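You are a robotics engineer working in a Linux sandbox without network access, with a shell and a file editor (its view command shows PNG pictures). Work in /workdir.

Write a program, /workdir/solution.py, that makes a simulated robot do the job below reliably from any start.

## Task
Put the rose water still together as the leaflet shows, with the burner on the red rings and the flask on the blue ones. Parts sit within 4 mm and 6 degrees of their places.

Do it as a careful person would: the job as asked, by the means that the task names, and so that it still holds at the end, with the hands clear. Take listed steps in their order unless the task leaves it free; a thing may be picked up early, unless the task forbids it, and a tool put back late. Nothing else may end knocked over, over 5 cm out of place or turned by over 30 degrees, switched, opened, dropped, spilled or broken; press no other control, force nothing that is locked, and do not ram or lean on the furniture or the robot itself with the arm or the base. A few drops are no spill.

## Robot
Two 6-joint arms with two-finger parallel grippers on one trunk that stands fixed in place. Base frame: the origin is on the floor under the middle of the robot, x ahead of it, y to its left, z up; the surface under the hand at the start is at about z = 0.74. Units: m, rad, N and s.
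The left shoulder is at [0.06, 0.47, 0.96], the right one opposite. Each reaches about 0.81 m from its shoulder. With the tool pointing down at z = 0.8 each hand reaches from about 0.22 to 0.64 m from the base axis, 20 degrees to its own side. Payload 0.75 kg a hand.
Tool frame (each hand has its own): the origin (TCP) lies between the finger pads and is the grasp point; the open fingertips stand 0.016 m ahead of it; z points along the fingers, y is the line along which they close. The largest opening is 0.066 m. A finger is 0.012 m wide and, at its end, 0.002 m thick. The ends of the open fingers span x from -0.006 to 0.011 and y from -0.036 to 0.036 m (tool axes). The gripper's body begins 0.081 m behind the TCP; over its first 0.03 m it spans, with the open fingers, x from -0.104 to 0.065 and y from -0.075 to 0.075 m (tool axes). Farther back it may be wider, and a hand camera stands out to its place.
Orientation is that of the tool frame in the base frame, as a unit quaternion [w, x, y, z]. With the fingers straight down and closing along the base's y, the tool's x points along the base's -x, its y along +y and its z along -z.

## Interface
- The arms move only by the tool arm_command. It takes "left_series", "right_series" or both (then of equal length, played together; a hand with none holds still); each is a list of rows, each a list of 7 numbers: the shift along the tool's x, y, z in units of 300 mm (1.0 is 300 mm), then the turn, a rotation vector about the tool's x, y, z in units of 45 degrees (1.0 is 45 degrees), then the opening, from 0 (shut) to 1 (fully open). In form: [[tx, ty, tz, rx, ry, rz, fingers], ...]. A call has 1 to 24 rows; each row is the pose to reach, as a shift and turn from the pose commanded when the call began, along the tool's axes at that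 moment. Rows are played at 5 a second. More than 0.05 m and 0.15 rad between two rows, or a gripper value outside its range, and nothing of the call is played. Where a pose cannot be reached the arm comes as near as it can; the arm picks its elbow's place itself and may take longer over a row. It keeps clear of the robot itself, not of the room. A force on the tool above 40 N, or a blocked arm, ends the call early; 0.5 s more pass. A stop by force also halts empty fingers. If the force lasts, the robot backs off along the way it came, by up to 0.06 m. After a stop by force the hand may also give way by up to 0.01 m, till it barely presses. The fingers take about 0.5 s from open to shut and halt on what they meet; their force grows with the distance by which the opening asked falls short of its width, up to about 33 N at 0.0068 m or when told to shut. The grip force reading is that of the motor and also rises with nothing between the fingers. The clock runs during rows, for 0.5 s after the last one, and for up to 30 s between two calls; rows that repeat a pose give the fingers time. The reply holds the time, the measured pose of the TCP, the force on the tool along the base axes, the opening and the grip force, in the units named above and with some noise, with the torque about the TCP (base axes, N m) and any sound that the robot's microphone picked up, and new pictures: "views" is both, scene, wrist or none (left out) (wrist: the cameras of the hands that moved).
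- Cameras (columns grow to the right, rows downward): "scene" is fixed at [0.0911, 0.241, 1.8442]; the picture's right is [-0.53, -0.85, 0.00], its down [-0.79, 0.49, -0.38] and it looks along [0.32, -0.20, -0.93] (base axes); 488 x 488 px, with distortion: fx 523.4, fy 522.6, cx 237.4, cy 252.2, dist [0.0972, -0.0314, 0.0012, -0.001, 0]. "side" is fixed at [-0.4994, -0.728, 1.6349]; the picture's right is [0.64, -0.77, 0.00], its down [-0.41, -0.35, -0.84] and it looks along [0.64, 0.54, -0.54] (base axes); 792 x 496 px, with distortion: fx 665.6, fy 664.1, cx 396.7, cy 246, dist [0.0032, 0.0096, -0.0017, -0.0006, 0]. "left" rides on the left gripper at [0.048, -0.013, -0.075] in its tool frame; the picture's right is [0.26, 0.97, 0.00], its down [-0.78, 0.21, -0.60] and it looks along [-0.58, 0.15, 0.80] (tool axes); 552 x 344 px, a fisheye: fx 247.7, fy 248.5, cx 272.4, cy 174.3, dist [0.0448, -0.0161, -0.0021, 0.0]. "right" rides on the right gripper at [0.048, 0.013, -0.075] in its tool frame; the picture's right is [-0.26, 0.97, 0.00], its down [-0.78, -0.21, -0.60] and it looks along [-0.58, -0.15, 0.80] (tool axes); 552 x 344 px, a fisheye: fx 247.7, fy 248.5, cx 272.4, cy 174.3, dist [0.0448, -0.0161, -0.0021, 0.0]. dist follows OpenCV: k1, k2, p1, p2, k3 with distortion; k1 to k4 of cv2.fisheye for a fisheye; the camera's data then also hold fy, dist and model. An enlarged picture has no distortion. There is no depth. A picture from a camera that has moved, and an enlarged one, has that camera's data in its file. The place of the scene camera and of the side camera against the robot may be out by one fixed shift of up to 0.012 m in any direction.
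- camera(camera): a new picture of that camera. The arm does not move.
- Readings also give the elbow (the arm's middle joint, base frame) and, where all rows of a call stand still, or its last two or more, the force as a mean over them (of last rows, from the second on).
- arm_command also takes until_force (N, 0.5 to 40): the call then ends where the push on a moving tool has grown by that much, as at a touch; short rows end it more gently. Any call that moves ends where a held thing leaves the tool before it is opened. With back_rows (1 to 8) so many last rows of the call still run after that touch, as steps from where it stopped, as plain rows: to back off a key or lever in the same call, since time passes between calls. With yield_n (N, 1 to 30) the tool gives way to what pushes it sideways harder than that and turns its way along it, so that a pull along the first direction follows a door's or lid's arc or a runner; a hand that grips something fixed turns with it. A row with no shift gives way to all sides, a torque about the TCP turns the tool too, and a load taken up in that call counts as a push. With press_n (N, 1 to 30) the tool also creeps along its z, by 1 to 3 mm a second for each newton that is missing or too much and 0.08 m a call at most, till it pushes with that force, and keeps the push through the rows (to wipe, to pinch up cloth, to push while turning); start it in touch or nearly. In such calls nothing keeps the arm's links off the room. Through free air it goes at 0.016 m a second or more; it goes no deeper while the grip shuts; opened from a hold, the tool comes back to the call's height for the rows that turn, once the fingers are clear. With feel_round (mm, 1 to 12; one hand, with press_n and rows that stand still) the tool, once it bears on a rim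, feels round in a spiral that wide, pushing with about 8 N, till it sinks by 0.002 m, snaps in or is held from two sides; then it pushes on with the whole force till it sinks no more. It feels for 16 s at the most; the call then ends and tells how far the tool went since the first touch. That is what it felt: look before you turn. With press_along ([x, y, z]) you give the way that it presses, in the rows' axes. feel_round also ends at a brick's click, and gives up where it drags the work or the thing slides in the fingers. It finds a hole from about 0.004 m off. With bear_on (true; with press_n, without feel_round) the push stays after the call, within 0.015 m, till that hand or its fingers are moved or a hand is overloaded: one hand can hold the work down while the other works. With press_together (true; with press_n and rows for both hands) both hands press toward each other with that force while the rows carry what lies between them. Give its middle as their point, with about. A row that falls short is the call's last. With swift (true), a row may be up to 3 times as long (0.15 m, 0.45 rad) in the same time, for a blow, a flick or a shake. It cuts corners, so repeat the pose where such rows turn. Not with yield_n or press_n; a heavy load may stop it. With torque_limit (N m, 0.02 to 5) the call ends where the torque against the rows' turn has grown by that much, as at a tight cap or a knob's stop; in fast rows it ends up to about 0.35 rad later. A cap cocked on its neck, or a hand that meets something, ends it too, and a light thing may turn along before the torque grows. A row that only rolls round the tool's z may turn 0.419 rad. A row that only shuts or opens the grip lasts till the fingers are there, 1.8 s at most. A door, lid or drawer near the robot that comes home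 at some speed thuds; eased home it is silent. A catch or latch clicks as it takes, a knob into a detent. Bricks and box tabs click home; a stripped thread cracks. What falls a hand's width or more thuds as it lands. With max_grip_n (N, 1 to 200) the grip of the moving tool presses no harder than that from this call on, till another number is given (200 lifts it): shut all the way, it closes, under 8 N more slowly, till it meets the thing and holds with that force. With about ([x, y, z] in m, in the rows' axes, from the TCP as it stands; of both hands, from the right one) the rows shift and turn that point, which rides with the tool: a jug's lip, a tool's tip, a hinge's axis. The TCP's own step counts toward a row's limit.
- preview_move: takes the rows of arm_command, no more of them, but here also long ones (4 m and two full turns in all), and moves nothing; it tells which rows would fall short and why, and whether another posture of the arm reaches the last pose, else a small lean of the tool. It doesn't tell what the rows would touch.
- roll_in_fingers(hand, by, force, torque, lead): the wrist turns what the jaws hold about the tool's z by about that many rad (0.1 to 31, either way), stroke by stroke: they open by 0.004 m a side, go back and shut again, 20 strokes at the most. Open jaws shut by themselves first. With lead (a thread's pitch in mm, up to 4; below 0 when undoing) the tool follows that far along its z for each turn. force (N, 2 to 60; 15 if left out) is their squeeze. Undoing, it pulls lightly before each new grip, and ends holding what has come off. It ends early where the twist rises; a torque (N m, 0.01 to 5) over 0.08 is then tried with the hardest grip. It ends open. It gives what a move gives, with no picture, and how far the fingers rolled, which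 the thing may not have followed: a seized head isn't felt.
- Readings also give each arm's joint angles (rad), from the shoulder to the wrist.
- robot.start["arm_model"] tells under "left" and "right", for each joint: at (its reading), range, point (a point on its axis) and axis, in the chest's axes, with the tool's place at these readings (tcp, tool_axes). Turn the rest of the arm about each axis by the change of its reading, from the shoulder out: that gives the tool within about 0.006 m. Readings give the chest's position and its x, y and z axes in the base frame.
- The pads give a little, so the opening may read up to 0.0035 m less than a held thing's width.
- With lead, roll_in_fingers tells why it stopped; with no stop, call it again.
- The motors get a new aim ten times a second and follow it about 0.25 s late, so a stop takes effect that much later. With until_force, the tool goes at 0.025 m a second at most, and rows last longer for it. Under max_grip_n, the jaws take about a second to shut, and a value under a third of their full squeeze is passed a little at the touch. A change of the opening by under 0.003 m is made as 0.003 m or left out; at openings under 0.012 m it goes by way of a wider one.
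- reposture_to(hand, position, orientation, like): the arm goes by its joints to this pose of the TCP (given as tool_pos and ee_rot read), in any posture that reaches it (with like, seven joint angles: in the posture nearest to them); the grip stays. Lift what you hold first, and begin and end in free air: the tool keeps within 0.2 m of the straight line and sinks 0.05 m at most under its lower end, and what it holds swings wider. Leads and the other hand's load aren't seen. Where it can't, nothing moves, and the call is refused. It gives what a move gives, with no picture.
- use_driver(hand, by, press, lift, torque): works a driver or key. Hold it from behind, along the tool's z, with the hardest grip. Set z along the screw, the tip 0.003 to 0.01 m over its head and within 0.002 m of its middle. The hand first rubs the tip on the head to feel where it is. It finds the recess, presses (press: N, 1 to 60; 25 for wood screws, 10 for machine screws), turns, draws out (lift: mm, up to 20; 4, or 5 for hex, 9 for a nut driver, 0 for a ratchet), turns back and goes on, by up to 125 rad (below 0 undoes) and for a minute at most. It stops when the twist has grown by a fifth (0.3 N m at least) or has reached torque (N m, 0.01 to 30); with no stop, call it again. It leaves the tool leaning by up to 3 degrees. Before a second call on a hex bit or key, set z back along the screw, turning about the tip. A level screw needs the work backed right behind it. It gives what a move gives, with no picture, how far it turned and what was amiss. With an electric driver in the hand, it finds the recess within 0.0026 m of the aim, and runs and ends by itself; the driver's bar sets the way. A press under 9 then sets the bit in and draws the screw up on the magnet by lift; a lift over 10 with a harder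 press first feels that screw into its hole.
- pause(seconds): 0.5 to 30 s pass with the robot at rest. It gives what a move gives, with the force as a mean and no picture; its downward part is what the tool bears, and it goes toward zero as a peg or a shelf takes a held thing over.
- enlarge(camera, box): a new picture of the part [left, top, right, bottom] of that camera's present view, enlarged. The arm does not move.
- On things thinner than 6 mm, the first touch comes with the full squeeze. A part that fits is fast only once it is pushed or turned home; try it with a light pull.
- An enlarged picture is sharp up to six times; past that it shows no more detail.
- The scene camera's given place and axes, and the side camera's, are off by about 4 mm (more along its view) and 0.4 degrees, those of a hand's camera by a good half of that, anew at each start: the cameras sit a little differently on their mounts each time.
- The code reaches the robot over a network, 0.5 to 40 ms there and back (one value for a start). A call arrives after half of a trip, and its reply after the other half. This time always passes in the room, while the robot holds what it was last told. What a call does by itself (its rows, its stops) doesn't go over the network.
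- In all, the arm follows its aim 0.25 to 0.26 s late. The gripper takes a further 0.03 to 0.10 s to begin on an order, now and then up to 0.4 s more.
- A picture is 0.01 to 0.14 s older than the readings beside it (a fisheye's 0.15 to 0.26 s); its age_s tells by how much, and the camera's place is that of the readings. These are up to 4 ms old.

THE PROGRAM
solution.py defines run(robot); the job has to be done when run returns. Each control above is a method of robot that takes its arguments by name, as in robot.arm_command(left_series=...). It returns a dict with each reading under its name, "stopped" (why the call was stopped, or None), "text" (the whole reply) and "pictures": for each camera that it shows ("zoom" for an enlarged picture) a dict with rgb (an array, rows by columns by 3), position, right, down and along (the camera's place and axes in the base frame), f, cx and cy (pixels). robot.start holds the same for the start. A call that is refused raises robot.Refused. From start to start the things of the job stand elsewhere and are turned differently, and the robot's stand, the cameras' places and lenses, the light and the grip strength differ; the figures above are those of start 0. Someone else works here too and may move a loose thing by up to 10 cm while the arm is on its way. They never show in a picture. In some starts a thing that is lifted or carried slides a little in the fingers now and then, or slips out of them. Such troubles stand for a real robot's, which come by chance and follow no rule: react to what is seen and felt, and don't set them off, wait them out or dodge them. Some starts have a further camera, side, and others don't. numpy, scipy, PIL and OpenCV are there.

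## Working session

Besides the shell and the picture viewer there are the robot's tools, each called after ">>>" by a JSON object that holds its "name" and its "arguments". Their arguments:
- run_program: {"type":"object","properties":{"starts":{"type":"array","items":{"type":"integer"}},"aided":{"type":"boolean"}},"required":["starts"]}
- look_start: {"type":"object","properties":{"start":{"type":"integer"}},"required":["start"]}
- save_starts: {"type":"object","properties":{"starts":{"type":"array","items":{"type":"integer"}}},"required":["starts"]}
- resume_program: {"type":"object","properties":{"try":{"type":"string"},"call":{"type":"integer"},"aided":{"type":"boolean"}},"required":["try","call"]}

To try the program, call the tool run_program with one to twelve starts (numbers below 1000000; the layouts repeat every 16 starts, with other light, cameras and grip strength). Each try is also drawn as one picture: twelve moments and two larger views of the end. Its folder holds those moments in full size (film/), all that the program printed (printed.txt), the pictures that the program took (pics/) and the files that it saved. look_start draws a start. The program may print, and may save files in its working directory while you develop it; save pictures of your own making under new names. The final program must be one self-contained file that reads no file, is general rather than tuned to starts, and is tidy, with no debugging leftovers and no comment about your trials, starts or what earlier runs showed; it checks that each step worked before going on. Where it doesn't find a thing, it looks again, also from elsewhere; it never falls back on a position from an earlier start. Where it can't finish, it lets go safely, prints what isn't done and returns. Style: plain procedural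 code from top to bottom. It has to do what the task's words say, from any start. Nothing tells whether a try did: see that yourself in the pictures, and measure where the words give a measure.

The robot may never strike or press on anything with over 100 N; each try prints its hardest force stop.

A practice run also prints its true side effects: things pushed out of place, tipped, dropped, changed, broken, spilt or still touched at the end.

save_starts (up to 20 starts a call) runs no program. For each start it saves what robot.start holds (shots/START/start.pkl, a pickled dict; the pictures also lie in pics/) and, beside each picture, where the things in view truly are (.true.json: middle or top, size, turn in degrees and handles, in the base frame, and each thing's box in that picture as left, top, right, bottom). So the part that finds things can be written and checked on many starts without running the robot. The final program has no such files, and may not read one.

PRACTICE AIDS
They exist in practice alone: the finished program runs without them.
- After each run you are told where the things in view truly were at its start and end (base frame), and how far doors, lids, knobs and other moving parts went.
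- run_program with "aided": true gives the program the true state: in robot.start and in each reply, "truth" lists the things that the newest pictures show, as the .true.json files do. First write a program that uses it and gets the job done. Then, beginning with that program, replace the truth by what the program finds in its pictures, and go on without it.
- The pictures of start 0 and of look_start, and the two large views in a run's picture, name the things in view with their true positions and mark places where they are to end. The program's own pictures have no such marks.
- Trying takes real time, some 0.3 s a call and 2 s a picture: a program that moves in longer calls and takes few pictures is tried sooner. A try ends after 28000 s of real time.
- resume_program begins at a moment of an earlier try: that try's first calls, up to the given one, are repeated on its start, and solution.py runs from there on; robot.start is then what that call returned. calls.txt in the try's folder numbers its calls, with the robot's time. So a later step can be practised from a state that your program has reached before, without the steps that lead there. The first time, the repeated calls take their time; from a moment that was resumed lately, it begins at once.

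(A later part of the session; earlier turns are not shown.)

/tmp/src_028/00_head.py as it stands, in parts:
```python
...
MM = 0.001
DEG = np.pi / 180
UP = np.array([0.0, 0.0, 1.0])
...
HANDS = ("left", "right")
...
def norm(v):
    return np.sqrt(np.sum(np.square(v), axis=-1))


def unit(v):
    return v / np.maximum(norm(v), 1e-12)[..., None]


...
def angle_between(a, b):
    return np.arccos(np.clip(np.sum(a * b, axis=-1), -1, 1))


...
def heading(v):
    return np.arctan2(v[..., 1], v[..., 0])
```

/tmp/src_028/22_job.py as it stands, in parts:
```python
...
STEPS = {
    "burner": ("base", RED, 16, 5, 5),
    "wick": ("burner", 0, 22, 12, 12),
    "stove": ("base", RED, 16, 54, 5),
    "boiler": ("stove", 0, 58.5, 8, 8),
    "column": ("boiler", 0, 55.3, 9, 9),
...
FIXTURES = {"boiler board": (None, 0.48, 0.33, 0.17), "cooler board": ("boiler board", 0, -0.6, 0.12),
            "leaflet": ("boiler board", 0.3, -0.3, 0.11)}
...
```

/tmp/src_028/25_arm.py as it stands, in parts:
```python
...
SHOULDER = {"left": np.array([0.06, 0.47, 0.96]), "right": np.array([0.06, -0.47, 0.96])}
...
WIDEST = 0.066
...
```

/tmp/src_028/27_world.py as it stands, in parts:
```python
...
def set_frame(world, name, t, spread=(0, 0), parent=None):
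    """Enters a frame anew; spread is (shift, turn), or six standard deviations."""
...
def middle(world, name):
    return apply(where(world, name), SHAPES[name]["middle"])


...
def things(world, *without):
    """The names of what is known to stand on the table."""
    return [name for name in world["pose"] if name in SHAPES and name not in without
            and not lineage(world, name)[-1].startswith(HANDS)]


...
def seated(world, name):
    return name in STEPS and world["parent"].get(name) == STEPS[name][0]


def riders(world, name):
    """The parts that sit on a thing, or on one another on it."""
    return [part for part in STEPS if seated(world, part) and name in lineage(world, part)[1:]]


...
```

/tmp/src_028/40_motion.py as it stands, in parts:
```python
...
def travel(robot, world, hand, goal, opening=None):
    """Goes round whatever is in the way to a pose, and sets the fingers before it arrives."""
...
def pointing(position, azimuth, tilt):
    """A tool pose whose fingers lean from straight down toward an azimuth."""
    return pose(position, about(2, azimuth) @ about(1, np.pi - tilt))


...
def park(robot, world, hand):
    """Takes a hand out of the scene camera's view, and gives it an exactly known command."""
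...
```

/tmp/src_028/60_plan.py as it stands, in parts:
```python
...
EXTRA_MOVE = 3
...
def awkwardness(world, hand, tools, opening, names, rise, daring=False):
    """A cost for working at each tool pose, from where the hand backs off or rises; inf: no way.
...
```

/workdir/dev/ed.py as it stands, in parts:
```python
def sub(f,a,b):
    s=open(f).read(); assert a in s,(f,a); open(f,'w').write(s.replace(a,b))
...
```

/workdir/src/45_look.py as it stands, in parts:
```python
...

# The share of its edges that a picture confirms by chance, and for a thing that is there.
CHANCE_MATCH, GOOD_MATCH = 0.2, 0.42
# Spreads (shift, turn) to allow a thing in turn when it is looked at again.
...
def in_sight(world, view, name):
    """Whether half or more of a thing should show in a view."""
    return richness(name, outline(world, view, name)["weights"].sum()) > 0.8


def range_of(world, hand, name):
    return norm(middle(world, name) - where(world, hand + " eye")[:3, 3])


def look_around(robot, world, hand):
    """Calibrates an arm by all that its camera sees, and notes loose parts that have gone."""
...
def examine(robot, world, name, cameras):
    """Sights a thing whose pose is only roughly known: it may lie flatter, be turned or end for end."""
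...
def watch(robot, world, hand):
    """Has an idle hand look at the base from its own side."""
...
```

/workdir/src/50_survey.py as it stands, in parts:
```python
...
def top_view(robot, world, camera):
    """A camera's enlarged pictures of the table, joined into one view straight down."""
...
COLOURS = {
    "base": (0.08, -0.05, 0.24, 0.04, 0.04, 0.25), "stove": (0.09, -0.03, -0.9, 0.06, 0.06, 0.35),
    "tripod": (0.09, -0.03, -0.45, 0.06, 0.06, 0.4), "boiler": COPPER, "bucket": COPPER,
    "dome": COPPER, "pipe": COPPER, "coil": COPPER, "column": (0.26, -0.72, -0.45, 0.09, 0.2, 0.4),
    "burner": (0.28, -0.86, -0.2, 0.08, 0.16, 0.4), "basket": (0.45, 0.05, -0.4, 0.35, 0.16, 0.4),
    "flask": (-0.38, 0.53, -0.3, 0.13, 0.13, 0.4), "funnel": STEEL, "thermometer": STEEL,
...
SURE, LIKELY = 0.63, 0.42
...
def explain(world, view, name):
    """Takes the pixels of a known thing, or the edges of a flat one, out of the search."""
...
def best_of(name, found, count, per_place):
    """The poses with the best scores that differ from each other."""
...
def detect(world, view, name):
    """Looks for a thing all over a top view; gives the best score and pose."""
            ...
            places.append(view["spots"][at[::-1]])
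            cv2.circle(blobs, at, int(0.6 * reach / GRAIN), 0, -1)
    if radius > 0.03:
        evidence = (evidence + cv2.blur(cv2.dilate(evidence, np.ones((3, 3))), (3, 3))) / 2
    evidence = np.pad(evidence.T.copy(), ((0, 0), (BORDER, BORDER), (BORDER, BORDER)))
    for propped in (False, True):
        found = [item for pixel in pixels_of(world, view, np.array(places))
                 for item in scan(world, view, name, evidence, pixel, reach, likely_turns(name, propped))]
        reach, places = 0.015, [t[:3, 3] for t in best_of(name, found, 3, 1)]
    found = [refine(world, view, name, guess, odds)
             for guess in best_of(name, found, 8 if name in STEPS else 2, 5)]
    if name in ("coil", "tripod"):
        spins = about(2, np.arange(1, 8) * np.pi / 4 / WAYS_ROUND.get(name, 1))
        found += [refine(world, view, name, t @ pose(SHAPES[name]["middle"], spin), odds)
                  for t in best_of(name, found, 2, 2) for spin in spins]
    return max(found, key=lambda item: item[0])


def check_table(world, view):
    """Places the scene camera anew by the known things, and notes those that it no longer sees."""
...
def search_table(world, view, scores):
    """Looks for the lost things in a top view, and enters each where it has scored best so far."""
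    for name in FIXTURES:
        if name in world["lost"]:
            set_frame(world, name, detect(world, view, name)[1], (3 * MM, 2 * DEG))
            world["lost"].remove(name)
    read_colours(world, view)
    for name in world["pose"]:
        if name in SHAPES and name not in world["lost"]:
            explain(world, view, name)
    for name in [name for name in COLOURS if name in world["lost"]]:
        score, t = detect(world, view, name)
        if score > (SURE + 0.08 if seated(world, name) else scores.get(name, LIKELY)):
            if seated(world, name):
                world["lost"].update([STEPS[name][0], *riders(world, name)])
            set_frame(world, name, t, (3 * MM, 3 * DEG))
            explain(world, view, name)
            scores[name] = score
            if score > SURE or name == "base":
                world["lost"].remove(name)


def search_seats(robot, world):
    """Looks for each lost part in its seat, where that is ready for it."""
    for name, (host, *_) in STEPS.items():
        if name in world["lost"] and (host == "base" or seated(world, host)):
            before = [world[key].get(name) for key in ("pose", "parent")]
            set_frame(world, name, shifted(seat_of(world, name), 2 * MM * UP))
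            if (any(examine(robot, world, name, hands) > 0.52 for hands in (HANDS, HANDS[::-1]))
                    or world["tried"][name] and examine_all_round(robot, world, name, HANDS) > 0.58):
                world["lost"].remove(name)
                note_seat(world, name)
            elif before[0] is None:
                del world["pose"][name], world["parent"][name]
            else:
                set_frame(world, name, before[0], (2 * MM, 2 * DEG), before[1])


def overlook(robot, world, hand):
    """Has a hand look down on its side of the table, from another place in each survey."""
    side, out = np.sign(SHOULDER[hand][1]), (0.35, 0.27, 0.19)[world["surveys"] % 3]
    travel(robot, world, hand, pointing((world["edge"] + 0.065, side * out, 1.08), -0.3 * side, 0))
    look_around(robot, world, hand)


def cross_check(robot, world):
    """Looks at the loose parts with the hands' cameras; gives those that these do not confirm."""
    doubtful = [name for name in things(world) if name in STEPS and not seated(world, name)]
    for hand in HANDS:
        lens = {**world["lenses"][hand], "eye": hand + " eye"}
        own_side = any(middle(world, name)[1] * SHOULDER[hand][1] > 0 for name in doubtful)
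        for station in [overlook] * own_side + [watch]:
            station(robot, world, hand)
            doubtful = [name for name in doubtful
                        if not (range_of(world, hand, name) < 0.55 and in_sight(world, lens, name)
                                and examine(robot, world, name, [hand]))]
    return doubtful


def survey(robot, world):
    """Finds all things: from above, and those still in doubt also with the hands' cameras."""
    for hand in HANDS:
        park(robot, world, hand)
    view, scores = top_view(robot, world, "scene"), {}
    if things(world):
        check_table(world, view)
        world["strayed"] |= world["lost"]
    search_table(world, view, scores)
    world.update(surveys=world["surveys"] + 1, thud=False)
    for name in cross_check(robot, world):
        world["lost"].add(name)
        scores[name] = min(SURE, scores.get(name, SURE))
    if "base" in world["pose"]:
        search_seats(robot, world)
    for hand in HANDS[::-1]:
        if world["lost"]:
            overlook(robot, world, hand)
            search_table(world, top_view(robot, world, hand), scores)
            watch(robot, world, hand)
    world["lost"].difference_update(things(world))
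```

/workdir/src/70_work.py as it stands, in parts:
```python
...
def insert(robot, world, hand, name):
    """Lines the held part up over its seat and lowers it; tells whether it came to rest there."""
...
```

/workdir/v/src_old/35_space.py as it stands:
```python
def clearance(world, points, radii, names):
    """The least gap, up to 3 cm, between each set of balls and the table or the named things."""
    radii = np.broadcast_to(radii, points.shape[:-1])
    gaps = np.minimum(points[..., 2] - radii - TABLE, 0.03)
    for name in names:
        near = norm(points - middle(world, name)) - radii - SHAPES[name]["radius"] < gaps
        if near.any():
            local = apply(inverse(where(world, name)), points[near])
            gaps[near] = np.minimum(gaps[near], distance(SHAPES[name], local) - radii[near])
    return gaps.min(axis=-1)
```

```bash
cd /workdir && cat src/35_space.py; ls runs/029*; grep -n "detect\|CROSS\|SURVEY" runs/029*128*/log.txt | head -60
```

```text
# ---------------------------------------------------------------- free space

SIDEWAYS, ELBOW_SIDEWAYS = 0.615, 0.52
STAND_FRONT, STAND_TOP = 0.19, 0.85


def hand_parts(world, hand):
    """The shapes of a hand, its forearm and its load."""
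    return [name for name in world["pose"] if name in SHAPES and f"{hand} link 2" in lineage(world, name)]


def clearance(world, points, radii, names, most=0.025):
    """The least gap, up to most, between each set of balls and the named things."""
    radii = np.broadcast_to(radii, points.shape[:-1])
    gaps = np.full(radii.shape, most)
    for name in names:
        corners = apply(where(world, name), SHAPES[name]["hull"])
        outside = np.maximum(corners.min(axis=0) - points, points - corners.max(axis=0))
        near = np.maximum(np.maximum(outside[..., 0], outside[..., 1]), outside[..., 2]) - radii < gaps
        if near.any():
            local = apply(inverse(where(world, name)), points[near])
            gaps[near] = np.minimum(gaps[near], distance(SHAPES[name], local) - radii[near])
    return gaps.min(axis=-1)


def room_gap(points, radii):
    """The least gap between each set of balls and the table, the robot's stand or the sides."""
    x, y, z = np.moveaxis(points, -1, 0)
    gaps = [z - TABLE, np.maximum(x - STAND_FRONT, z - STAND_TOP), SIDEWAYS - y]
    return np.min(np.min(gaps, axis=0) - radii, axis=-1)


def arm_gap(world, hand, q, opening, names, load=None):
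    """For each posture, the least gap between the arm with its load and the room."""
    links, balls = arm_at(world, hand, q), hand_balls(opening)
    if load:
        skin = apply(world["pose"][load], SHAPES[load]["skin"])
        balls = np.vstack([balls, np.c_[skin, np.zeros(len(skin))]])
    forearm = apply(links[2], np.outer([0.15, 0.2, 0.25], UP))
    points = np.concatenate([apply(links[6], balls[:, :3]), forearm], axis=-2)
    radii = np.r_[balls[:, 3], [0.045] * 3]
    return np.min([clearance(world, points, radii, names), room_gap(points, radii),
                   ELBOW_SIDEWAYS + 0.012 - links[2][..., 1, 3]], axis=0)


def straight(world, hand, start, goal):
    """Joint angles along the tool's straight way from the posture start to the pose goal."""
    first = arm_at(world, hand, start)[6]
    step = difference(goal, first)
    parts = np.linspace(0, 1, int(norm(step[:3]) / 0.012) + 2)[1:]
    return np.vstack([start, reach(world, hand, np.array([nudged(first, p * step) for p in parts]))])


def overhang(world, hand, q):
    """How much too near the table's edge a hand's load would be carried in these postures."""
    load = held_by(world, hand)
    if not load:
        return 0
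    places = apply(arm_at(world, hand, q)[6] @ world["pose"][load], SHAPES[load]["middle"])
    return np.maximum(0, world["edge"] + 0.07 - places[:, 0]).mean()


def route(world, hand, goal, opening):
    """Joint angles along a short clear way to a posture: out, across and in."""
    load = held_by(world, hand)
    names = things(world) + hand_parts(world, other(hand))
    legs = []
    for q in (world[hand]["q"], goal):
        tool = arm_at(world, hand, q)[6]
        inward = unit((SHOULDER[hand] - tool[:3, 3]) * [1, 1, 0])
        legs.append([])
        for rise in (0, 0.03, 0.06, 0.1, 0.14, 0.19, 0.25, 0.31):
            for back in (0, 0.04, 0.12):
                way = straight(world, hand, q, shifted(tool, rise * UP + back * inward))
                if leeway(way).min() >= min(0, leeway(q)) - 0.02:
                    gaps = arm_gap(world, hand, way, opening, names, load)
                    legs[-1].append((way, gaps))
    for margin in (0.018, 0.008):
        outs, ins = ([way for way, gaps in found if gaps[-1] > margin
                      and gaps.min() > min(margin / 2, gaps[0] - 2 * MM)] for found in legs)
        ends = [[arm_at(world, hand, way[[0, -1]])[6][:, :3, 3] for way in ways] for ways in (outs, ins)]
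        lengths = {(i, j): norm(a[1] - a[0]) + norm(b[1] - a[1]) + norm(b[1] - b[0])
                   + 5 * overhang(world, hand, np.linspace(outs[i][-1], ins[j][-1], 5))
                   for i, a in enumerate(ends[0]) for j, b in enumerate(ends[1])}
        for i, j in sorted(lengths, key=lengths.get):
            a, b = outs[i][-1], ins[j][-1]
            across = np.linspace(a, b, int(norm((b - a) * [6, 6, 4, 2, 2, 1]) / 0.2) + 2)
            if all(arm_gap(world, hand, across[k::4], opening, names, load).min(initial=1) > margin
                   for k in (2, 0, 1, 3)):
                return np.vstack([outs[i], across, ins[j][::-1]])
    raise Trouble(f"the {hand} hand finds no clear way")


runs/029_start128:
calls.txt
film
film.png
follow.pkl
log.txt
pics
printed.txt
snap.pkl
solution.py
top2.pkl
world.pkl

runs/029_start130:
calls.txt
film
film.png
follow.pkl
log.txt
pics
printed.txt
snap.pkl
solution.py
top2.pkl

runs/029_start134:
calls.txt
film
film.png
follow.pkl
log.txt
pics
printed.txt
snap.pkl
solution.py
top2.pkl

runs/029_start135:
calls.txt
film
film.png
follow.pkl
log.txt
pics
printed.txt
snap.pkl
solution.py
top2.pkl

runs/029_start136:
calls.txt
film
film.png
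follow.pkl
log.txt
pics
printed.txt
snap.pkl
solution.py
top2.pkl

runs/029_start139:
calls.txt
film
film.png
follow.pkl
log.txt
pics
printed.txt
snap.pkl
solution.py
top2.pkl

runs/029_start140:
calls.txt
film
film.png
follow.pkl
log.txt
pics
printed.txt
snap.pkl
solution.py
top2.pkl

runs/029_start142:
calls.txt
film
film.png
follow.pkl
log.txt
pics
printed.txt
snap.pkl
solution.py
top2.pkl

runs/029_start143:
calls.txt
film
film.png
follow.pkl
log.txt
pics
printed.txt
snap.pkl
solution.py
top2.pkl

runs/029_start145:
calls.txt
film
film.png
follow.pkl
log.txt
pics
printed.txt
snap.pkl
solution.py
top2.pkl

runs/029_start146:
calls.txt
film
film.png
follow.pkl
log.txt
pics
printed.txt
solution.py

runs/029_start148:
calls.txt
film
film.png
follow.pkl
log.txt
pics
printed.txt
snap.pkl
solution.py
top2.pkl
3:2 p0 SURVEY lost all
6:16 p12   detect scene top eye boiler board 0.54 [435.7 339.2 751.8] tilt 0
7:16 p12   detect scene top eye cooler board 0.56 [ 436.5 -256.   771.7] tilt 0
8:16 p12   detect scene top eye leaflet 0.54 [739.1 106.4 871.5] tilt 0
9:16 p12   detect scene top eye base 0.71 [505.6  42.5 750.7] tilt 0
10:16 p12   detect scene top eye stove 0.99 [310.4 417.3 783. ] tilt 0
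11:16 p12   detect scene top eye tripod 0.93 [ 571.9 -376.1  792.9] tilt 11
12:16 p12   detect scene top eye boiler 0.99 [509.7 413.8 782.3] tilt 0
13:16 p12   detect scene top eye bucket 0.74 [304.6 -18.5 775.2] tilt 1
14:16 p12   detect scene top eye dome 0.65 [ 402.3 -368.3  779.3] tilt 1
15:16 p12   detect scene top eye pipe 0.92 [ 548.  -215.8  793.4] tilt 1
16:16 p12   detect scene top eye coil 0.50 [318.3 241.9 801.2] tilt 2
17:16 p12   detect scene top eye column 0.95 [410.1 337.1 776.9] tilt 1
18:16 p12   detect scene top eye burner 0.63 [427.  246.6 767.8] tilt 5
19:16 p12   detect scene top eye basket 0.48 [507.4 109.2 788.5] tilt 16
20:16 p12   detect scene top eye flask 0.86 [ 440.3 -174.1  775.2] tilt 0
21:16 p12   detect scene top eye funnel 0.76 [359.6 -96.3 757.4] tilt 8
22:16 p12   detect scene top eye thermometer 0.46 [ 286.6 -390.7  754.8] tilt 29
23:16 p12   detect scene top eye wick 0.94 [467.2 338.8 765.6] tilt 0
44:40 p32 CROSS ['coil', 'basket']
46:51 p42   detect right top eye coil 0.46 [ 399.6 -349.3  801.1] tilt 1
47:51 p42   detect right top eye basket 0.35 [314.8 229.4 780.8] tilt 16
48:51 p42   detect right top eye thermometer 0.73 [ 287.9 -386.3  763.4] tilt 17
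51:64 p53   detect left top eye coil 0.45 [542.3 298.2 800.8] tilt 12
52:64 p53   detect left top eye basket 0.45 [314.7 238.5 779.6] tilt 12
54:66 p54 SURVEYED lost set() seated [] cpu 75
62:72 p56 SURVEY lost {'basket'}
79:89 p68   detect scene top eye coil 0.48 [317.8 241.2 801.1] tilt 2
80:89 p68   detect scene top eye basket 0.41 [412.9 368.8 778.7] tilt 4
99:111 p86 CROSS ['coil']
101:122 p96   detect right top eye coil 0.54 [ 398.7 -349.9  801. ] tilt 1
102:122 p96   detect right top eye basket 0.46 [313.4 230.3 776.8] tilt 1
105:135 p107   detect left top eye coil 0.42 [545.3 291.6 799.8] tilt 15
106:135 p107   detect left top eye basket 0.47 [315.3 235.5 779.4] tilt 9
108:137 p108 SURVEYED lost set() seated [] cpu 132
132:156 p111 SURVEY lost {'base'}
149:172 p123   detect scene top eye base 0.63 [445.9  34.6 750.7] tilt 0
168:194 p141 CROSS []
169:194 p141 SURVEYED lost set() seated [] cpu 153
219:241 p159 SURVEY lost set()
254:279 p188 CROSS ['dome']
256:290 p198   detect right top eye dome 0.41 [ 247.4 -534.6  773.3] tilt 69
259:303 p209   detect left top eye dome 0.95 [569.  297.1 779.1] tilt 0
261:305 p210 SURVEYED lost set() seated [] cpu 190
296:341 p226 SURVEY lost {'burner'}
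313:358 p238   detect scene top eye burner 0.61 [445.1  96.7 776.7] tilt 10
333:381 p257 CROSS ['basket']
338:398 p273   detect right top eye burner 0.88 [315.3 239.6 767.5] tilt 1
339:398 p273   detect right top eye basket 0.21 [ 432.5 -177.1  784.3] tilt 25
342:411 p284   detect left top eye basket 0.75 [444.2  98.1 784.3] tilt 3
344:413 p285 SURVEYED lost set() seated [] cpu 237
```

```bash
cd /workdir && cat src/60_plan.py
```

```text
# ---------------------------------------------------------------- choosing a grip

STANDOFF = 0.04
LIFT = 0.03
EXTRA_MOVE = 3
STEADY = 7
SHOVE, SHOVE_OPENING = 0.04, 8 * MM
# The base turns about a point this many times as far from its middle as the ring that is pulled.
TRAIL = 3.5
# How far from its shoulder each hand works easily over the rings that it serves.
EASY_REACH = [("left", RED, 0.65), ("right", BLUE, 0.66), ("right", RED, 0.695)]


@functools.cache
def grips_of(name):
    """All ways to hold a thing: tool poses in its frame, with the facts about each."""
    found = []
    spins = np.arange(24) * 15 * DEG
    for kind, (*sizes, penalty) in enumerate(GRIPS[name]):
        height, radius, width, slack, depth = np.array(sizes) * MM
        axes = GRIP_AXES[name][kind] if name in GRIP_AXES else np.eye(4)
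        pad = np.array([3 * MM, 0, 0.016 - depth])
        shut, wide = hand_balls(width + (6 if radius else 3) * MM), hand_balls(width + slack)
        balls = np.vstack([shut] + [wide - [0, 0, way, -MM] for way in (0, 0.01, 0.025)])
        for step in range(48):
            tools = (axes @ pose(rotation=about(2, spins))
                     @ pose((0, radius, height), about(1, -step * 7.5 * DEG)) @ pose(-pad))
            sides = [tools] + [tools @ pose((0, -2 * radius, 0))] * bool(radius)
            for side, tools in enumerate(sides):
                points = apply(tools, balls[:, :3]).reshape(-1, 3)
                gaps = distance(SHAPES[name], points).reshape(len(spins), -1) - balls[:, 3]
                for i in np.flatnonzero(gaps.min(axis=1) > -0.3 * MM):
                    family = ((2 * kind + side) * 48 + step) * 24 + i % (24 // WAYS_ROUND.get(name, 24))
                    found.append((tools[i], pad, width, width + slack, penalty, family))
    facts = ("tool", "pad", "width", "opening", "penalty", "family")
    return dict(zip(facts, map(np.array, zip(*found))))


def awkwardness(world, hand, tools, opening, names, rise, daring=False):
    """A cost for working at each tool pose, from where the hand backs off or rises; inf: no way.

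    Plans keep a little reach and room in reserve, which a daring hand uses up.
    """
    q = reach(world, hand, np.stack([tools, backed(tools, STANDOFF / 2), backed(tools, STANDOFF),
                                     shifted(tools, rise * UP)]))
    room, gap = leeway(q).min(axis=0) + 0.06 * daring, np.full(len(tools), 0.025)
    for postures in q:
        fine = (room > 0) & (gap > MM)
        if fine.any():
            gaps = arm_gap(world, hand, postures[fine], opening, names)
            gap[fine] = np.minimum(gap[fine], gaps + 2 * MM * daring)
    lean = angle_between(-tools[:, 2, :3], about(1, 12 * DEG) @ UP)
    cost = (0.15 / (np.abs(room) + 0.04) + 0.006 / (np.abs(gap) + MM) + 2 * lean ** 2
            + 0.25 * np.abs(q[0, :, 3]) + 0.1 * np.abs(q[0, :, 5]))
    return np.where((room > 0) & (gap > MM), cost, np.inf)


def obstacles(world, hand, name):
    """What a hand has to keep clear of at a thing; that takes in the other hand if it holds it."""
    holder = hand_parts(world, other(hand)) if held_by(world, other(hand)) == name else []
    return [thing for thing in things(world) + holder if thing != name]


def grip_costs(world, name, t, rise, now=False):
    """The costs (hands by grips) of holding a thing at the pose t, now or later."""
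    grips = grips_of(name)
    costs = np.tile(grips["penalty"] / 2, (2, 1))
    for row, hand in zip(costs, HANDS):
        names = obstacles(world, hand, name) if now else things(world, name)
        for opening in np.unique(grips["opening"]):
            some = grips["opening"] == opening
            row[some] += awkwardness(world, hand, t @ grips["tool"][some], opening, names, rise)
    return costs


def by_family(name, costs):
    """For each grip, the least cost among those that differ from it only by the part's symmetry."""
    families = grips_of(name)["family"]
    least = np.full(families.max() + 1, np.inf)
    np.minimum.at(least, families, costs)
    return least[families]


def place_of(name):
    """Where a part belongs, in the frame of the base."""
    if name == "base":
        return np.zeros(3)
    host, x, z = STEPS[name][:3]
    return place_of(host) + np.array([x, 0, z]) * MM


def seat_of(world, name):
    """The pose in which a part sits on what is there now, drawn a little toward its true place."""
    host, x, z = STEPS[name][:3]
    base = where(world, "base")
    if name == "pipe":
        tall, low = (apply(where(world, part), SHAPES[part]["hull"][:, 2].max() * UP)
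                     for part in ("dome", "coil"))
        height = where(world, "dome")[2, 3] + z * MM
        return pose([*(tall + low)[:2] / 2, height], about(2, heading(low - tall)))
    tight = STEPS[name][4] * MM * UP
    point = apply(where(world, host), np.array([x, 0, z]) * MM + tight) - tight
    pull = (apply(base, place_of(name)) - point) * [1, 1, 0]
    return pose(point + unit(pull) * min(norm(pull), 0.4 * MM), about(2, heading(base[:3, 0])))


def note_seat(world, name):
    """Takes a part as seated if it is seen to sit true, and else as loose; tells which."""
    t, seat, centre = where(world, name), seat_of(world, name), SHAPES[name]["middle"]
    miss = apply(t, centre) - apply(seat, centre)
    true = norm(miss) < 3.8 * MM and miss[2] < 3 * MM and angle_between(t[:3, 2], UP) < 4.5 * DEG
    if true != seated(world, name):
        attach(world, name, STEPS[name][0] if true else None, (0.5 * MM, 0.5 * DEG))
    return true


def free_spots(world, name):
    """The roomiest level places for a part: on the left, in the middle, on the right, near both arms."""
    radius = SHAPES[name]["radius"]
    spots = np.mgrid[0.07:0.32:0.01, -0.4:0.45:0.01, 0:1].reshape(3, -1).T + [world["edge"], 0, 0]
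    heights = np.array([ground(world, spots + about(2, angle) @ [radius, 0, 0])
                        for angle in np.arange(12) * 30 * DEG])
    spots[:, 2] = heights[0]
    spots = spots[(np.ptp(heights, axis=0) == 0) & (heights[0] < TABLE + 0.012)]
    skins = np.vstack([apply(where(world, thing), SHAPES[thing]["skin"]) for thing in things(world, name)])
    room = KDTree(skins[skins[:, 2] > TABLE + 0.012, :2]).query(spots[:, :2])[0] - radius
    spots, room = spots[room > 5 * MM], np.minimum(room[room > 5 * MM], 0.05)
    if not len(spots):
        raise Trouble(f"there is no room for the {name}")
    ways = [0.15 * norm(spots[:, :2] - [world["edge"] + 0.19, y]) for y in (-0.25, 0, 0.3)]
    ways.append(0.8 * np.max([norm(spots - SHOULDER[hand]) for hand in HANDS], axis=0))
    return spots[np.unique(np.argmax(room - ways, axis=1))]


def resting_poses(world, name, tilts):
    """Poses with these tilts in which a part could be put down for a while."""
    poses = [pose(spot, about(2, yaw) @ about(0, tilt)) @ pose(-SHAPES[name]["middle"])
             for spot in free_spots(world, name) for tilt in tilts
             for yaw in np.arange(12 if name == "pipe" or np.sin(tilt) > 0.1 else 1) * 30 * DEG]
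    return np.array([shifted(t, -hover(world, name, t) * UP) for t in poses])


def shakiness(name, poses):
    """How far (rad) a part in these poses is from one in which it rests firmly."""
    tilts = angle_between(poses[:, :3, 2], UP)
    return np.abs(tilts[:, None] - np.abs(resting_tilts(name, 2 * STEADY))).min(axis=1)


def taking_costs(world, name, rise):
    """The costs (hands by grips) of taking a thing where it is; ways tried before cost more."""
    t = where(world, name)
    costs = grip_costs(world, name, t, rise, now=True)
    costs[[held_by(world, hand) is not None for hand in HANDS]] = np.inf
    for rotation in world["tried"][name]:
        alike = np.sum((t @ grips_of(name)["tool"])[:, :3, :3] * rotation, axis=(1, 2)) - 3
        costs += np.exp(5 * alike)
    return costs


def leaving_costs(world, name, t, rise):
    return np.array([by_family(name, row) for row in grip_costs(world, name, t, rise)])


def cheapest(name, costs):
    """The hand and the grip with the least of the costs (hands by grips)."""
    if not np.isfinite(costs.min()):
        raise Trouble(f"there is no way to take the {name}")
    hand, i = np.unravel_index(costs.argmin(), costs.shape)
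    return HANDS[hand], {key: column[i] for key, column in grips_of(name).items()}


def plan_look(world, name):
    """The hand and its pose (as a grip) for a close look at a part."""
    point, options = middle(world, name), []
    for hand, tilt, way in itertools.product(HANDS, (0, 25, 50, 70), (0.02, 0.06, 0.11, 0.18)):
        tool = backed(pointing(point, heading(point - SHOULDER[hand]), tilt * DEG), way)
        cost = 30 * way + awkwardness(world, hand, tool[None], WIDEST, things(world), 0)[0]
        options.append((cost, hand, {"tool": inverse(where(world, name)) @ tool, "opening": WIDEST}))
    cost, hand, grip = min(options, key=lambda option: option[0])
    if np.isinf(cost):
        lose(world, name)
    return hand, grip


def plan_handover(world, name, here, there):
    """The hand, grip and pose in which to hold a part out for the other hand to take it."""
    offers = [pose((world["edge"] + 0.13, y, z), about(2, yaw)) @ pose(-SHAPES[name]["middle"])
              for y, z in ((-0.14, 0.9), (0, 1.05), (0.14, 0.9)) for yaw in np.arange(12) * 30 * DEG]
    holding = np.array([grip_costs(world, name, t, LIFT) for t in offers])
    giving, taking = here + holding, (holding + there)[:, ::-1]
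    hopes, grips = giving + taking.min(axis=2, keepdims=True), grips_of(name)
    balls = hand_balls(grips["opening"].max())
    balls = np.vstack([balls, balls - [0, 0, STANDOFF, 0]])
    centres, costs = apply(grips["tool"], balls[:, :3]), np.full(hopes.shape, np.inf)
    for i, hand, k in np.transpose(np.unravel_index(np.argsort(hopes, axis=None)[:400], hopes.shape)):
        if hopes[i, hand, k] >= costs.min():
            break
        some = np.argsort(taking[i, hand])[:60]
        gaps = norm(centres[some, :, None] - centres[k]) - balls[:, 3:] - balls[:, 3]
        apart = gaps.min(axis=(1, 2)) > 0.012
        costs[i, hand, k] = giving[i, hand, k] + taking[i, hand, some[apart]].min(initial=np.inf)
    best = costs.min(axis=(1, 2)).argmin()
    return *cheapest(name, costs[best]), offers[best]


def plan_shove(world, name):
    """The hand, its start (as a grip) and the shift that best push a part to where it can be taken."""
    t, others, balls = where(world, name), things(world, name), hand_balls(SHOVE_OPENING)
    skin, lengths = apply(t, SHAPES[name]["skin"]), np.linspace(-0.01, SHOVE, 8)
    run_up = np.arange(-SHAPES[name]["radius"] - 0.04, 0.04, 3 * MM)
    best, least = None, np.inf
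    for yaw in np.arange(12) * 30 * DEG:
        direction = about(2, yaw)[:, 0]
        swept = np.vstack([skin + length * direction + 3 * MM * UP for length in lengths[3:]])
        if clearance(world, swept, 0, others) < 0 or direction[0] < 0.5 and swept[:, 0].min() < world["edge"] + 0.06:
            continue
        after = min(grip_costs(world, name, shifted(t, SHOVE * direction), LIFT).min(), 3 * EXTRA_MOVE)
        ends = middle(world, name) + np.outer([0, SHOVE], direction)
        after += 20 * norm(ends[1] - [world["edge"] + 0.15, 0, TABLE]) + 200 * np.ptp(ground(world, ends))
        for hand, tilt, roll, height in itertools.product(HANDS, (0, 20, 40), range(4), (4 * MM, 12 * MM)):
            tip = np.r_[skin[:, :2].mean(axis=0), skin[:, 2].min() + height]
            azimuth = heading(tip - SHOULDER[hand])
            tools = (pointing(tip + np.outer(run_up, direction), azimuth, tilt * DEG)
                     @ pose(-0.016 * UP, about(2, azimuth - yaw + roll * 90 * DEG)))
            touching = clearance(world, apply(tools, balls[:, :3]), balls[:, 3], [name]) < -MM
            way = shifted(tools[touching.argmax()], np.outer(lengths, direction))
            cost = after + roll % 2 + awkwardness(world, hand, way, SHOVE_OPENING, others, 0).max() / 2
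            if touching.any() and cost < least:
                grip = {"tool": inverse(t) @ way[0], "opening": SHOVE_OPENING}
                best, least = (hand, grip, np.ptp(lengths) * direction), cost
    if not best:
        world["lost"].add(name)
        raise Trouble(f"there is no way to take the {name}")
    return best


def plan_carry(world, name, aside):
    """The kind of a part's next move (seat, rest or offer), with its hand, grip and goal.

    Where no grip serves well at both ends, the part is put down once or twice on the way to its
    seat, or else passed from hand to hand.
    """
    here = taking_costs(world, name, LIFT)
    if np.isinf(here.min()):
        raise Trouble(f"there is no way to take the {name}")
    there = np.inf if aside else leaving_costs(world, name, seat_of(world, name), STEPS[name][3] * MM + 0.015)
    if (here + there).min() < 2 * EXTRA_MOVE:
        return "seat", *cheapest(name, here + there), None
    rests = resting_poses(world, name, resting_tilts(name, STEADY))
    tolls = EXTRA_MOVE + 2 * shakiness(name, rests)
    resting = np.array([leaving_costs(world, name, t, LIFT) for t in rests])
    if aside:
        onward = tolls + angle_between(rests[:, :3, 2], UP)
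    else:
        onward = tolls + (resting + there).min(axis=(1, 2))
        further = (resting + onward[:, None, None]).min(axis=0)
        onward = tolls + (resting + np.minimum(there, further)).min(axis=(1, 2))
    options = np.array([here + there, *(here + resting + onward[:, None, None])])
    if np.isinf(options.min()) and np.isfinite(np.min(there)):
        return "offer", *plan_handover(world, name, here, there)
    best = options.min(axis=(1, 2)).argmin()
    return "rest" if best else "seat", *cheapest(name, options[best]), (rests, onward)


def plan_move(world, name, aside):
    """Like plan_carry; a part that is too hard to grip where it lies is pushed first."""
    try:
        return plan_carry(world, name, aside)
    except Trouble:
        if name not in things(world) or taking_costs(world, name, LIFT).min() < EXTRA_MOVE:
            raise
        return "shove", *plan_shove(world, name)


def in_the_way(world, name):
    """A later part that has to be put aside before this one can be seated, if there is one."""
    skin = apply(seat_of(world, name), SHAPES[name]["skin"])
    sweep = np.vstack([skin + rise * MM * UP for rise in range(0, STEPS[name][3] + 60, 15)])
    later = [part for part in list(STEPS)[list(STEPS).index(name) + 1:] if part in world["pose"]]
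    found = [part for part in later if clearance(world, sweep, 0, [part]) < 4 * MM]
    piled = [part for part in later if set(lineage(world, part)) & {name, *found}]
    return piled[-1] if piled else None


def overreach(world, t):
    """By how much the rings of a base at the pose t are beyond the easy reach of the hands.

    The blue rings count as farther off where the tall side of the still will stand in front of them.
    """
    total = 0
    for hand, x, most in EASY_REACH:
        way = (apply(t, [x * MM, 0, 0]) - where(world, f"{hand} link 0")[:3, 3])[:2]
        behind = max(0, unit(way) @ t[:2, 0]) ** 6 * (x == BLUE)
        total += max(0, norm(way) + 0.035 * behind - most)
    return total


def plan_drag(world):
    """The hand, grip and way (poses) that best slide the base into reach; None if it is fine.

    The base is pulled by a ring, along the line in which the fingers close, and trails behind it.
    """
    base, skin, others = where(world, "base"), SHAPES["base"]["skin"], things(world, "base")
    if overreach(world, base) < 0.025:
        return None
    grips, costs = grips_of("base"), taking_costs(world, "base", LIFT)
    lengths = np.arange(25) * 5 * MM
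    margins = np.minimum(0.3 * lengths - 2 * MM, 0.016)
    best, least = None, overreach(world, base) - 0.005
    for axes, (_, _, width, *_) in zip(GRIP_AXES["base"], GRIPS["base"]):
        for direction in about(2, np.arange(24) * 15 * DEG)[:, :, 0]:
            square = np.abs((base @ grips["tool"])[:, :3, 1] @ direction) > 0.97
            fitting = np.where(square & (grips["width"] == width * MM), costs, np.inf)
            if np.isinf(fitting.min()):
                continue
            hand, grip = cheapest("base", fitting)
            way = [base]
            for ring in (base @ axes)[:3, 3] + np.outer(lengths[1:], direction):
                trail = (ring - apply(way[-1], -TRAIL * axes[:3, 3])) * axes[0, 3]
                way.append(pose(ring, about(2, heading(trail))) @ inverse(axes))
            way = np.array(way)
            points = apply(way, skin)
            gaps = np.minimum(clearance(world, points, 0, others), points[..., 0].min(axis=1) - world["edge"])
            effort = awkwardness(world, hand, way @ grip["tool"], grip["opening"], others, 0)
            sideways = abs(np.cross(unit(ring - SHOULDER[hand]), direction)[2])
            for i in np.flatnonzero(np.cumprod((gaps > margins) & np.isfinite(effort))):
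                cost = (overreach(world, way[i]) + (0.1 + 0.15 * sideways) * lengths[i]
                        + 0.0015 * (fitting.min() + effort[i]))
                if cost < least:
                    best, least = (hand, grip, way[:i + 1]), cost
    return best
```

```bash
cd /workdir && rm -rf /tmp/src_029 && cp -r src /tmp/src_029 && cd src && python - <<'EOF'
import sys; sys.path.insert(0,'../dev')
from ed import *
f='50_survey.py'
sub(f,'for t in best_of(name, found, 3, 1)]','for t in best_of(name, found, 6, 1)]')
sub(f,'best_of(name, found, 8 if name in STEPS else 2, 5)]','best_of(name, found, 20 if name in STEPS else 2, 4)]')
s=open(f).read()
a=s.index('    for name in [name for name in COLOURS if name in world["lost"]]:\n        score, t = detect')
b=s.index('def search_seats')
s=s[:a]+'''    for least, name in [(LIKELY, "base"), *itertools.product((SURE, LIKELY), list(COLOURS)[1:])]:
        if name not in world["lost"]:
            continue
        score, t = detect(world, view, name)
        if score > (SURE + 0.08 if seated(world, name) else max(least, scores.get(name, 0))):
            if seated(world, name):
                world["lost"].update([STEPS[name][0], *riders(world, name)])
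            set_frame(world, name, t, (3 * MM, 3 * DEG))
            scores[name] = score
        if scores.get(name, 0) > least:
            explain(world, view, name)
            if scores[name] > SURE or name == "base":
                world["lost"].remove(name)


'''+s[b:]
a=s.index('def cross_check')
s=s[:a]+'''def turn_to(robot, world, hand, name):
    """Has a hand look toward a part, from well above the table."""
    way = (middle(world, name) - SHOULDER[hand]) * [1, 1, 0]
    place = SHOULDER[hand] + unit(way) * np.clip(norm(way) - 0.15, 0.25, 0.4) + 0.09 * UP
    place[1] = np.clip(place[1], -0.42, 0.42)
    slant = angle_between(unit(middle(world, name) - place), -UP)
    goal = pointing(place, heading(way), max(0, slant - 25 * DEG))
    if awkwardness(world, hand, goal[None], WIDEST, things(world), 0)[0] < EXTRA_MOVE:
        travel(robot, world, hand, goal)
        look_around(robot, world, hand)


def out_of_sight(world, hand, name):
    lens = {**world["lenses"][hand], "eye": hand + " eye"}
    return range_of(world, hand, name) > 0.55 or not in_sight(world, lens, name)


def cross_check(robot, world, names):
    """How well each of the loose parts among these matches in the camera of the hand on its side."""
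    matches = {}
    for hand in HANDS:
        own = [name for name in things(world, "base", *FIXTURES, *matches) if name in names
               and not seated(world, name) and (hand == "right" or middle(world, name)[1] > 0)]
        if own:
            overlook(robot, world, hand)
        for name in sorted(own, key=functools.partial(out_of_sight, world, hand)):
            if out_of_sight(world, hand, name):
                turn_to(robot, world, hand, name)
            matches[name] = GOOD_MATCH if out_of_sight(world, hand, name) else examine(robot, world, name, [hand])
        watch(robot, world, hand)
    return matches


def survey(robot, world):
    """Finds all things: from above, and those still in doubt also with the hands' cameras."""
    for hand in HANDS:
        park(robot, world, hand)
    view, scores = top_view(robot, world, "scene"), {}
    if things(world):
        check_table(world, view)
        world["strayed"] |= world["lost"]
    search_table(world, view, scores)
    world.update(surveys=world["surveys"] + 1, thud=False)
    for name, match in cross_check(robot, world, STEPS).items():
        if match < CLEAR_MATCH:
            world["lost"].add(name)
            scores[name] = min(scores.get(name, SURE), np.inf if match else SURE)
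    if "base" in world["pose"]:
        search_seats(robot, world)
    sought = set(world["lost"])
    for hand in HANDS[::-1] * bool(sought):
        overlook(robot, world, hand)
        world["lost"] |= sought
        search_table(world, top_view(robot, world, hand), scores)
        watch(robot, world, hand)
    world["lost"].difference_update(things(world))
    world["lost"].update(name for name, match in cross_check(robot, world, sought).items() if not match)
'''
open(f,'w').write(s+'\n\n')
sub('45_look.py','''# The share of its edges that a picture confirms by chance, and for a thing that is there.
CHANCE_MATCH, GOOD_MATCH = 0.2, 0.42''','''# The share of its edges that a picture confirms by chance, for a thing that is there, and beyond doubt.
CHANCE_MATCH, GOOD_MATCH, CLEAR_MATCH = 0.2, 0.42, 0.6''')
sub('80_run.py','''                survey(robot, world)
                unsure = False''','''                survey(robot, world)
                unsure = bool(world["lost"]) and world["surveys"] % 3 > 0''')
EOF
tail -c 300 50_survey.py | cat -A | tail -5; cd ..; cat dev/vz.py; ./build.sh; (python dev/t15.py > /tmp/t15.out 2>&1 &) 
```

```text
        watch(robot, world, hand)$
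    world["lost"].difference_update(things(world))$
    world["lost"].update(name for name, match in cross_check(robot, world, sought).items() if not match)$
$
$
import sys,glob,pickle,time,os
os.environ.setdefault('OPENBLAS_NUM_THREADS','1')
sys.path.insert(0,'/workdir'); sys.path.insert(0,'/workdir/dev')
from lg import *
for f in sorted(glob.glob('/workdir/src/*.py')): exec(compile(open(f).read(),f,'exec'))
np.set_printoptions(precision=2,suppress=True,linewidth=200)
NM={'still base':'base','spirit burner':'burner','wick holder':'wick','stove ring':'stove','copper boiler':'boiler','brass column':'column','petal basket':'basket','onion dome':'dome','blue flask':'flask','small funnel':'funnel','tripod':'tripod','cooling bucket':'bucket','cooling coil':'coil','swan neck pipe':'pipe','thermometer':'thermometer','cooler board':'cooler board','boiler board':'boiler board'}
def W0(): return {'pose':{},'parent':{},'slot':{},'cov':np.zeros((0,0))}
def draw(world,view,names,scale=2,crop=True,pad=15,size=None,gamma=.75):
    im=(255*(bgr(view)/255.)**gamma).astype(np.uint8)
    lines=outlines(world,[view],names)
    x0=y0=0
    if crop and lines:
        px=np.vstack([l['pixels'] for l in lines]); x0,y0=np.maximum(px.min(0)-pad,0).astype(int); x1,y1=(px.max(0)+pad).astype(int)
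        im=im[y0:y1,x0:x1]
    if size: scale=size/max(im.shape[:2])
    im=cv2.resize(im,None,fx=scale,fy=scale,interpolation=cv2.INTER_CUBIC)
    for l in lines:
        for p,a in zip(l['pixels'],agreement(l)):
            q=((p-[x0,y0]+.5)*scale-.5)
            cv2.circle(im,tuple((q*16).round().astype(int)),14,(0,255,0) if a>.4 else (255,0,255),-1,cv2.LINE_AA,4)
    return im
def truth_of(L):
    T={}
    for e in L[::-1]:
        for t in e.get('truth') or []: T[NM.get(t['name'],t['name'])]=t
    return T
def put_truth(w,T,names=None):
    for k,t in T.items():
        if k in SHAPES and (names is None or k in names):
            R=about(2,t['yaw']*DEG); set_frame(w,k,pose(t['centre']-R@SHAPES[k]['middle'],R),(.0004,.0004,.0004,.003+t['tilt']*DEG,.003+t['tilt']*DEG,.006))
def rectify(view,eye,O,U,V,ur,vr,s,grid=5,gamma=.75):
    us=ur[0]+(np.arange(int((ur[1]-ur[0])*s))+.0)/s; vs=vr[1]-(np.arange(int((vr[1]-vr[0])*s))+.0)/s
    uu,vv=np.meshgrid(us,vs)
    m=np.float32(project(view,apply(inverse(eye),O+uu.reshape(-1,1)*MM*U+vv.reshape(-1,1)*MM*V))).reshape(*uu.shape,2)
    im=cv2.remap(bgr(view),m,None,cv2.INTER_CUBIC); im=(255*(im/255.)**gamma).astype(np.uint8); ov=im.copy()
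    for u in range(-300,300,grid):
        x=int(round((u-ur[0])*s)); y=int(round((vr[1]-u)*s)); c=(255,255,0) if u%(2*grid) else (0,255,0)
        cv2.line(ov,(x,0),(x,9999),c,1); cv2.line(ov,(0,y),(9999,y),c,1)
    im=cv2.addWeighted(im,.7,ov,.3,0)
    for u in range(-300,300,grid*2):
        cv2.putText(im,str(u),(int((u-ur[0])*s)-8,10),0,.38,(0,0,255)); cv2.putText(im,str(u),(0,int((vr[1]-u)*s)+3),0,.38,(0,0,255))
    return im
def side_rect(w,v,k,size=460,ur=None,vr=None):
    t=where(w,k); eye=where(w,v['eye']); U=unit(np.cross(t[:3,2],eye[:3,3]-t[:3,3]))
    B=SHAPES[k]['balls']/MM; hh=max(B[:,2].max()/2,B[:,0].max())+6; c=B[:,2].max()/2
    ur=ur or (-hh,hh); vr=vr or (c-hh,c+hh)
    im=rectify(v,eye,t[:3,3],U,t[:3,2],ur,vr,size/(ur[1]-ur[0]))
    P=outline(w,v,k)['points']; n=np.cross(U,t[:3,2]); d=P-eye[:3,3]; Q=eye[:3,3]+d*(((t[:3,3]-eye[:3,3])@n)/(d@n))[:,None]-t[:3,3]; sc=size/(ur[1]-ur[0])
    for q in Q/MM: cv2.circle(im,(int((q@U-ur[0])*sc*16),int((vr[1]-q@t[:3,2])*sc*16)),14,(255,0,255),-1,cv2.LINE_AA,4)
    cv2.putText(im,'%s el%d'%(k,90-angle_between(t[:3,2],unit(eye[:3,3]-middle(w,k)))/DEG),(30,im.shape[0]-5),0,.45,(255,255,255))
    return im
```

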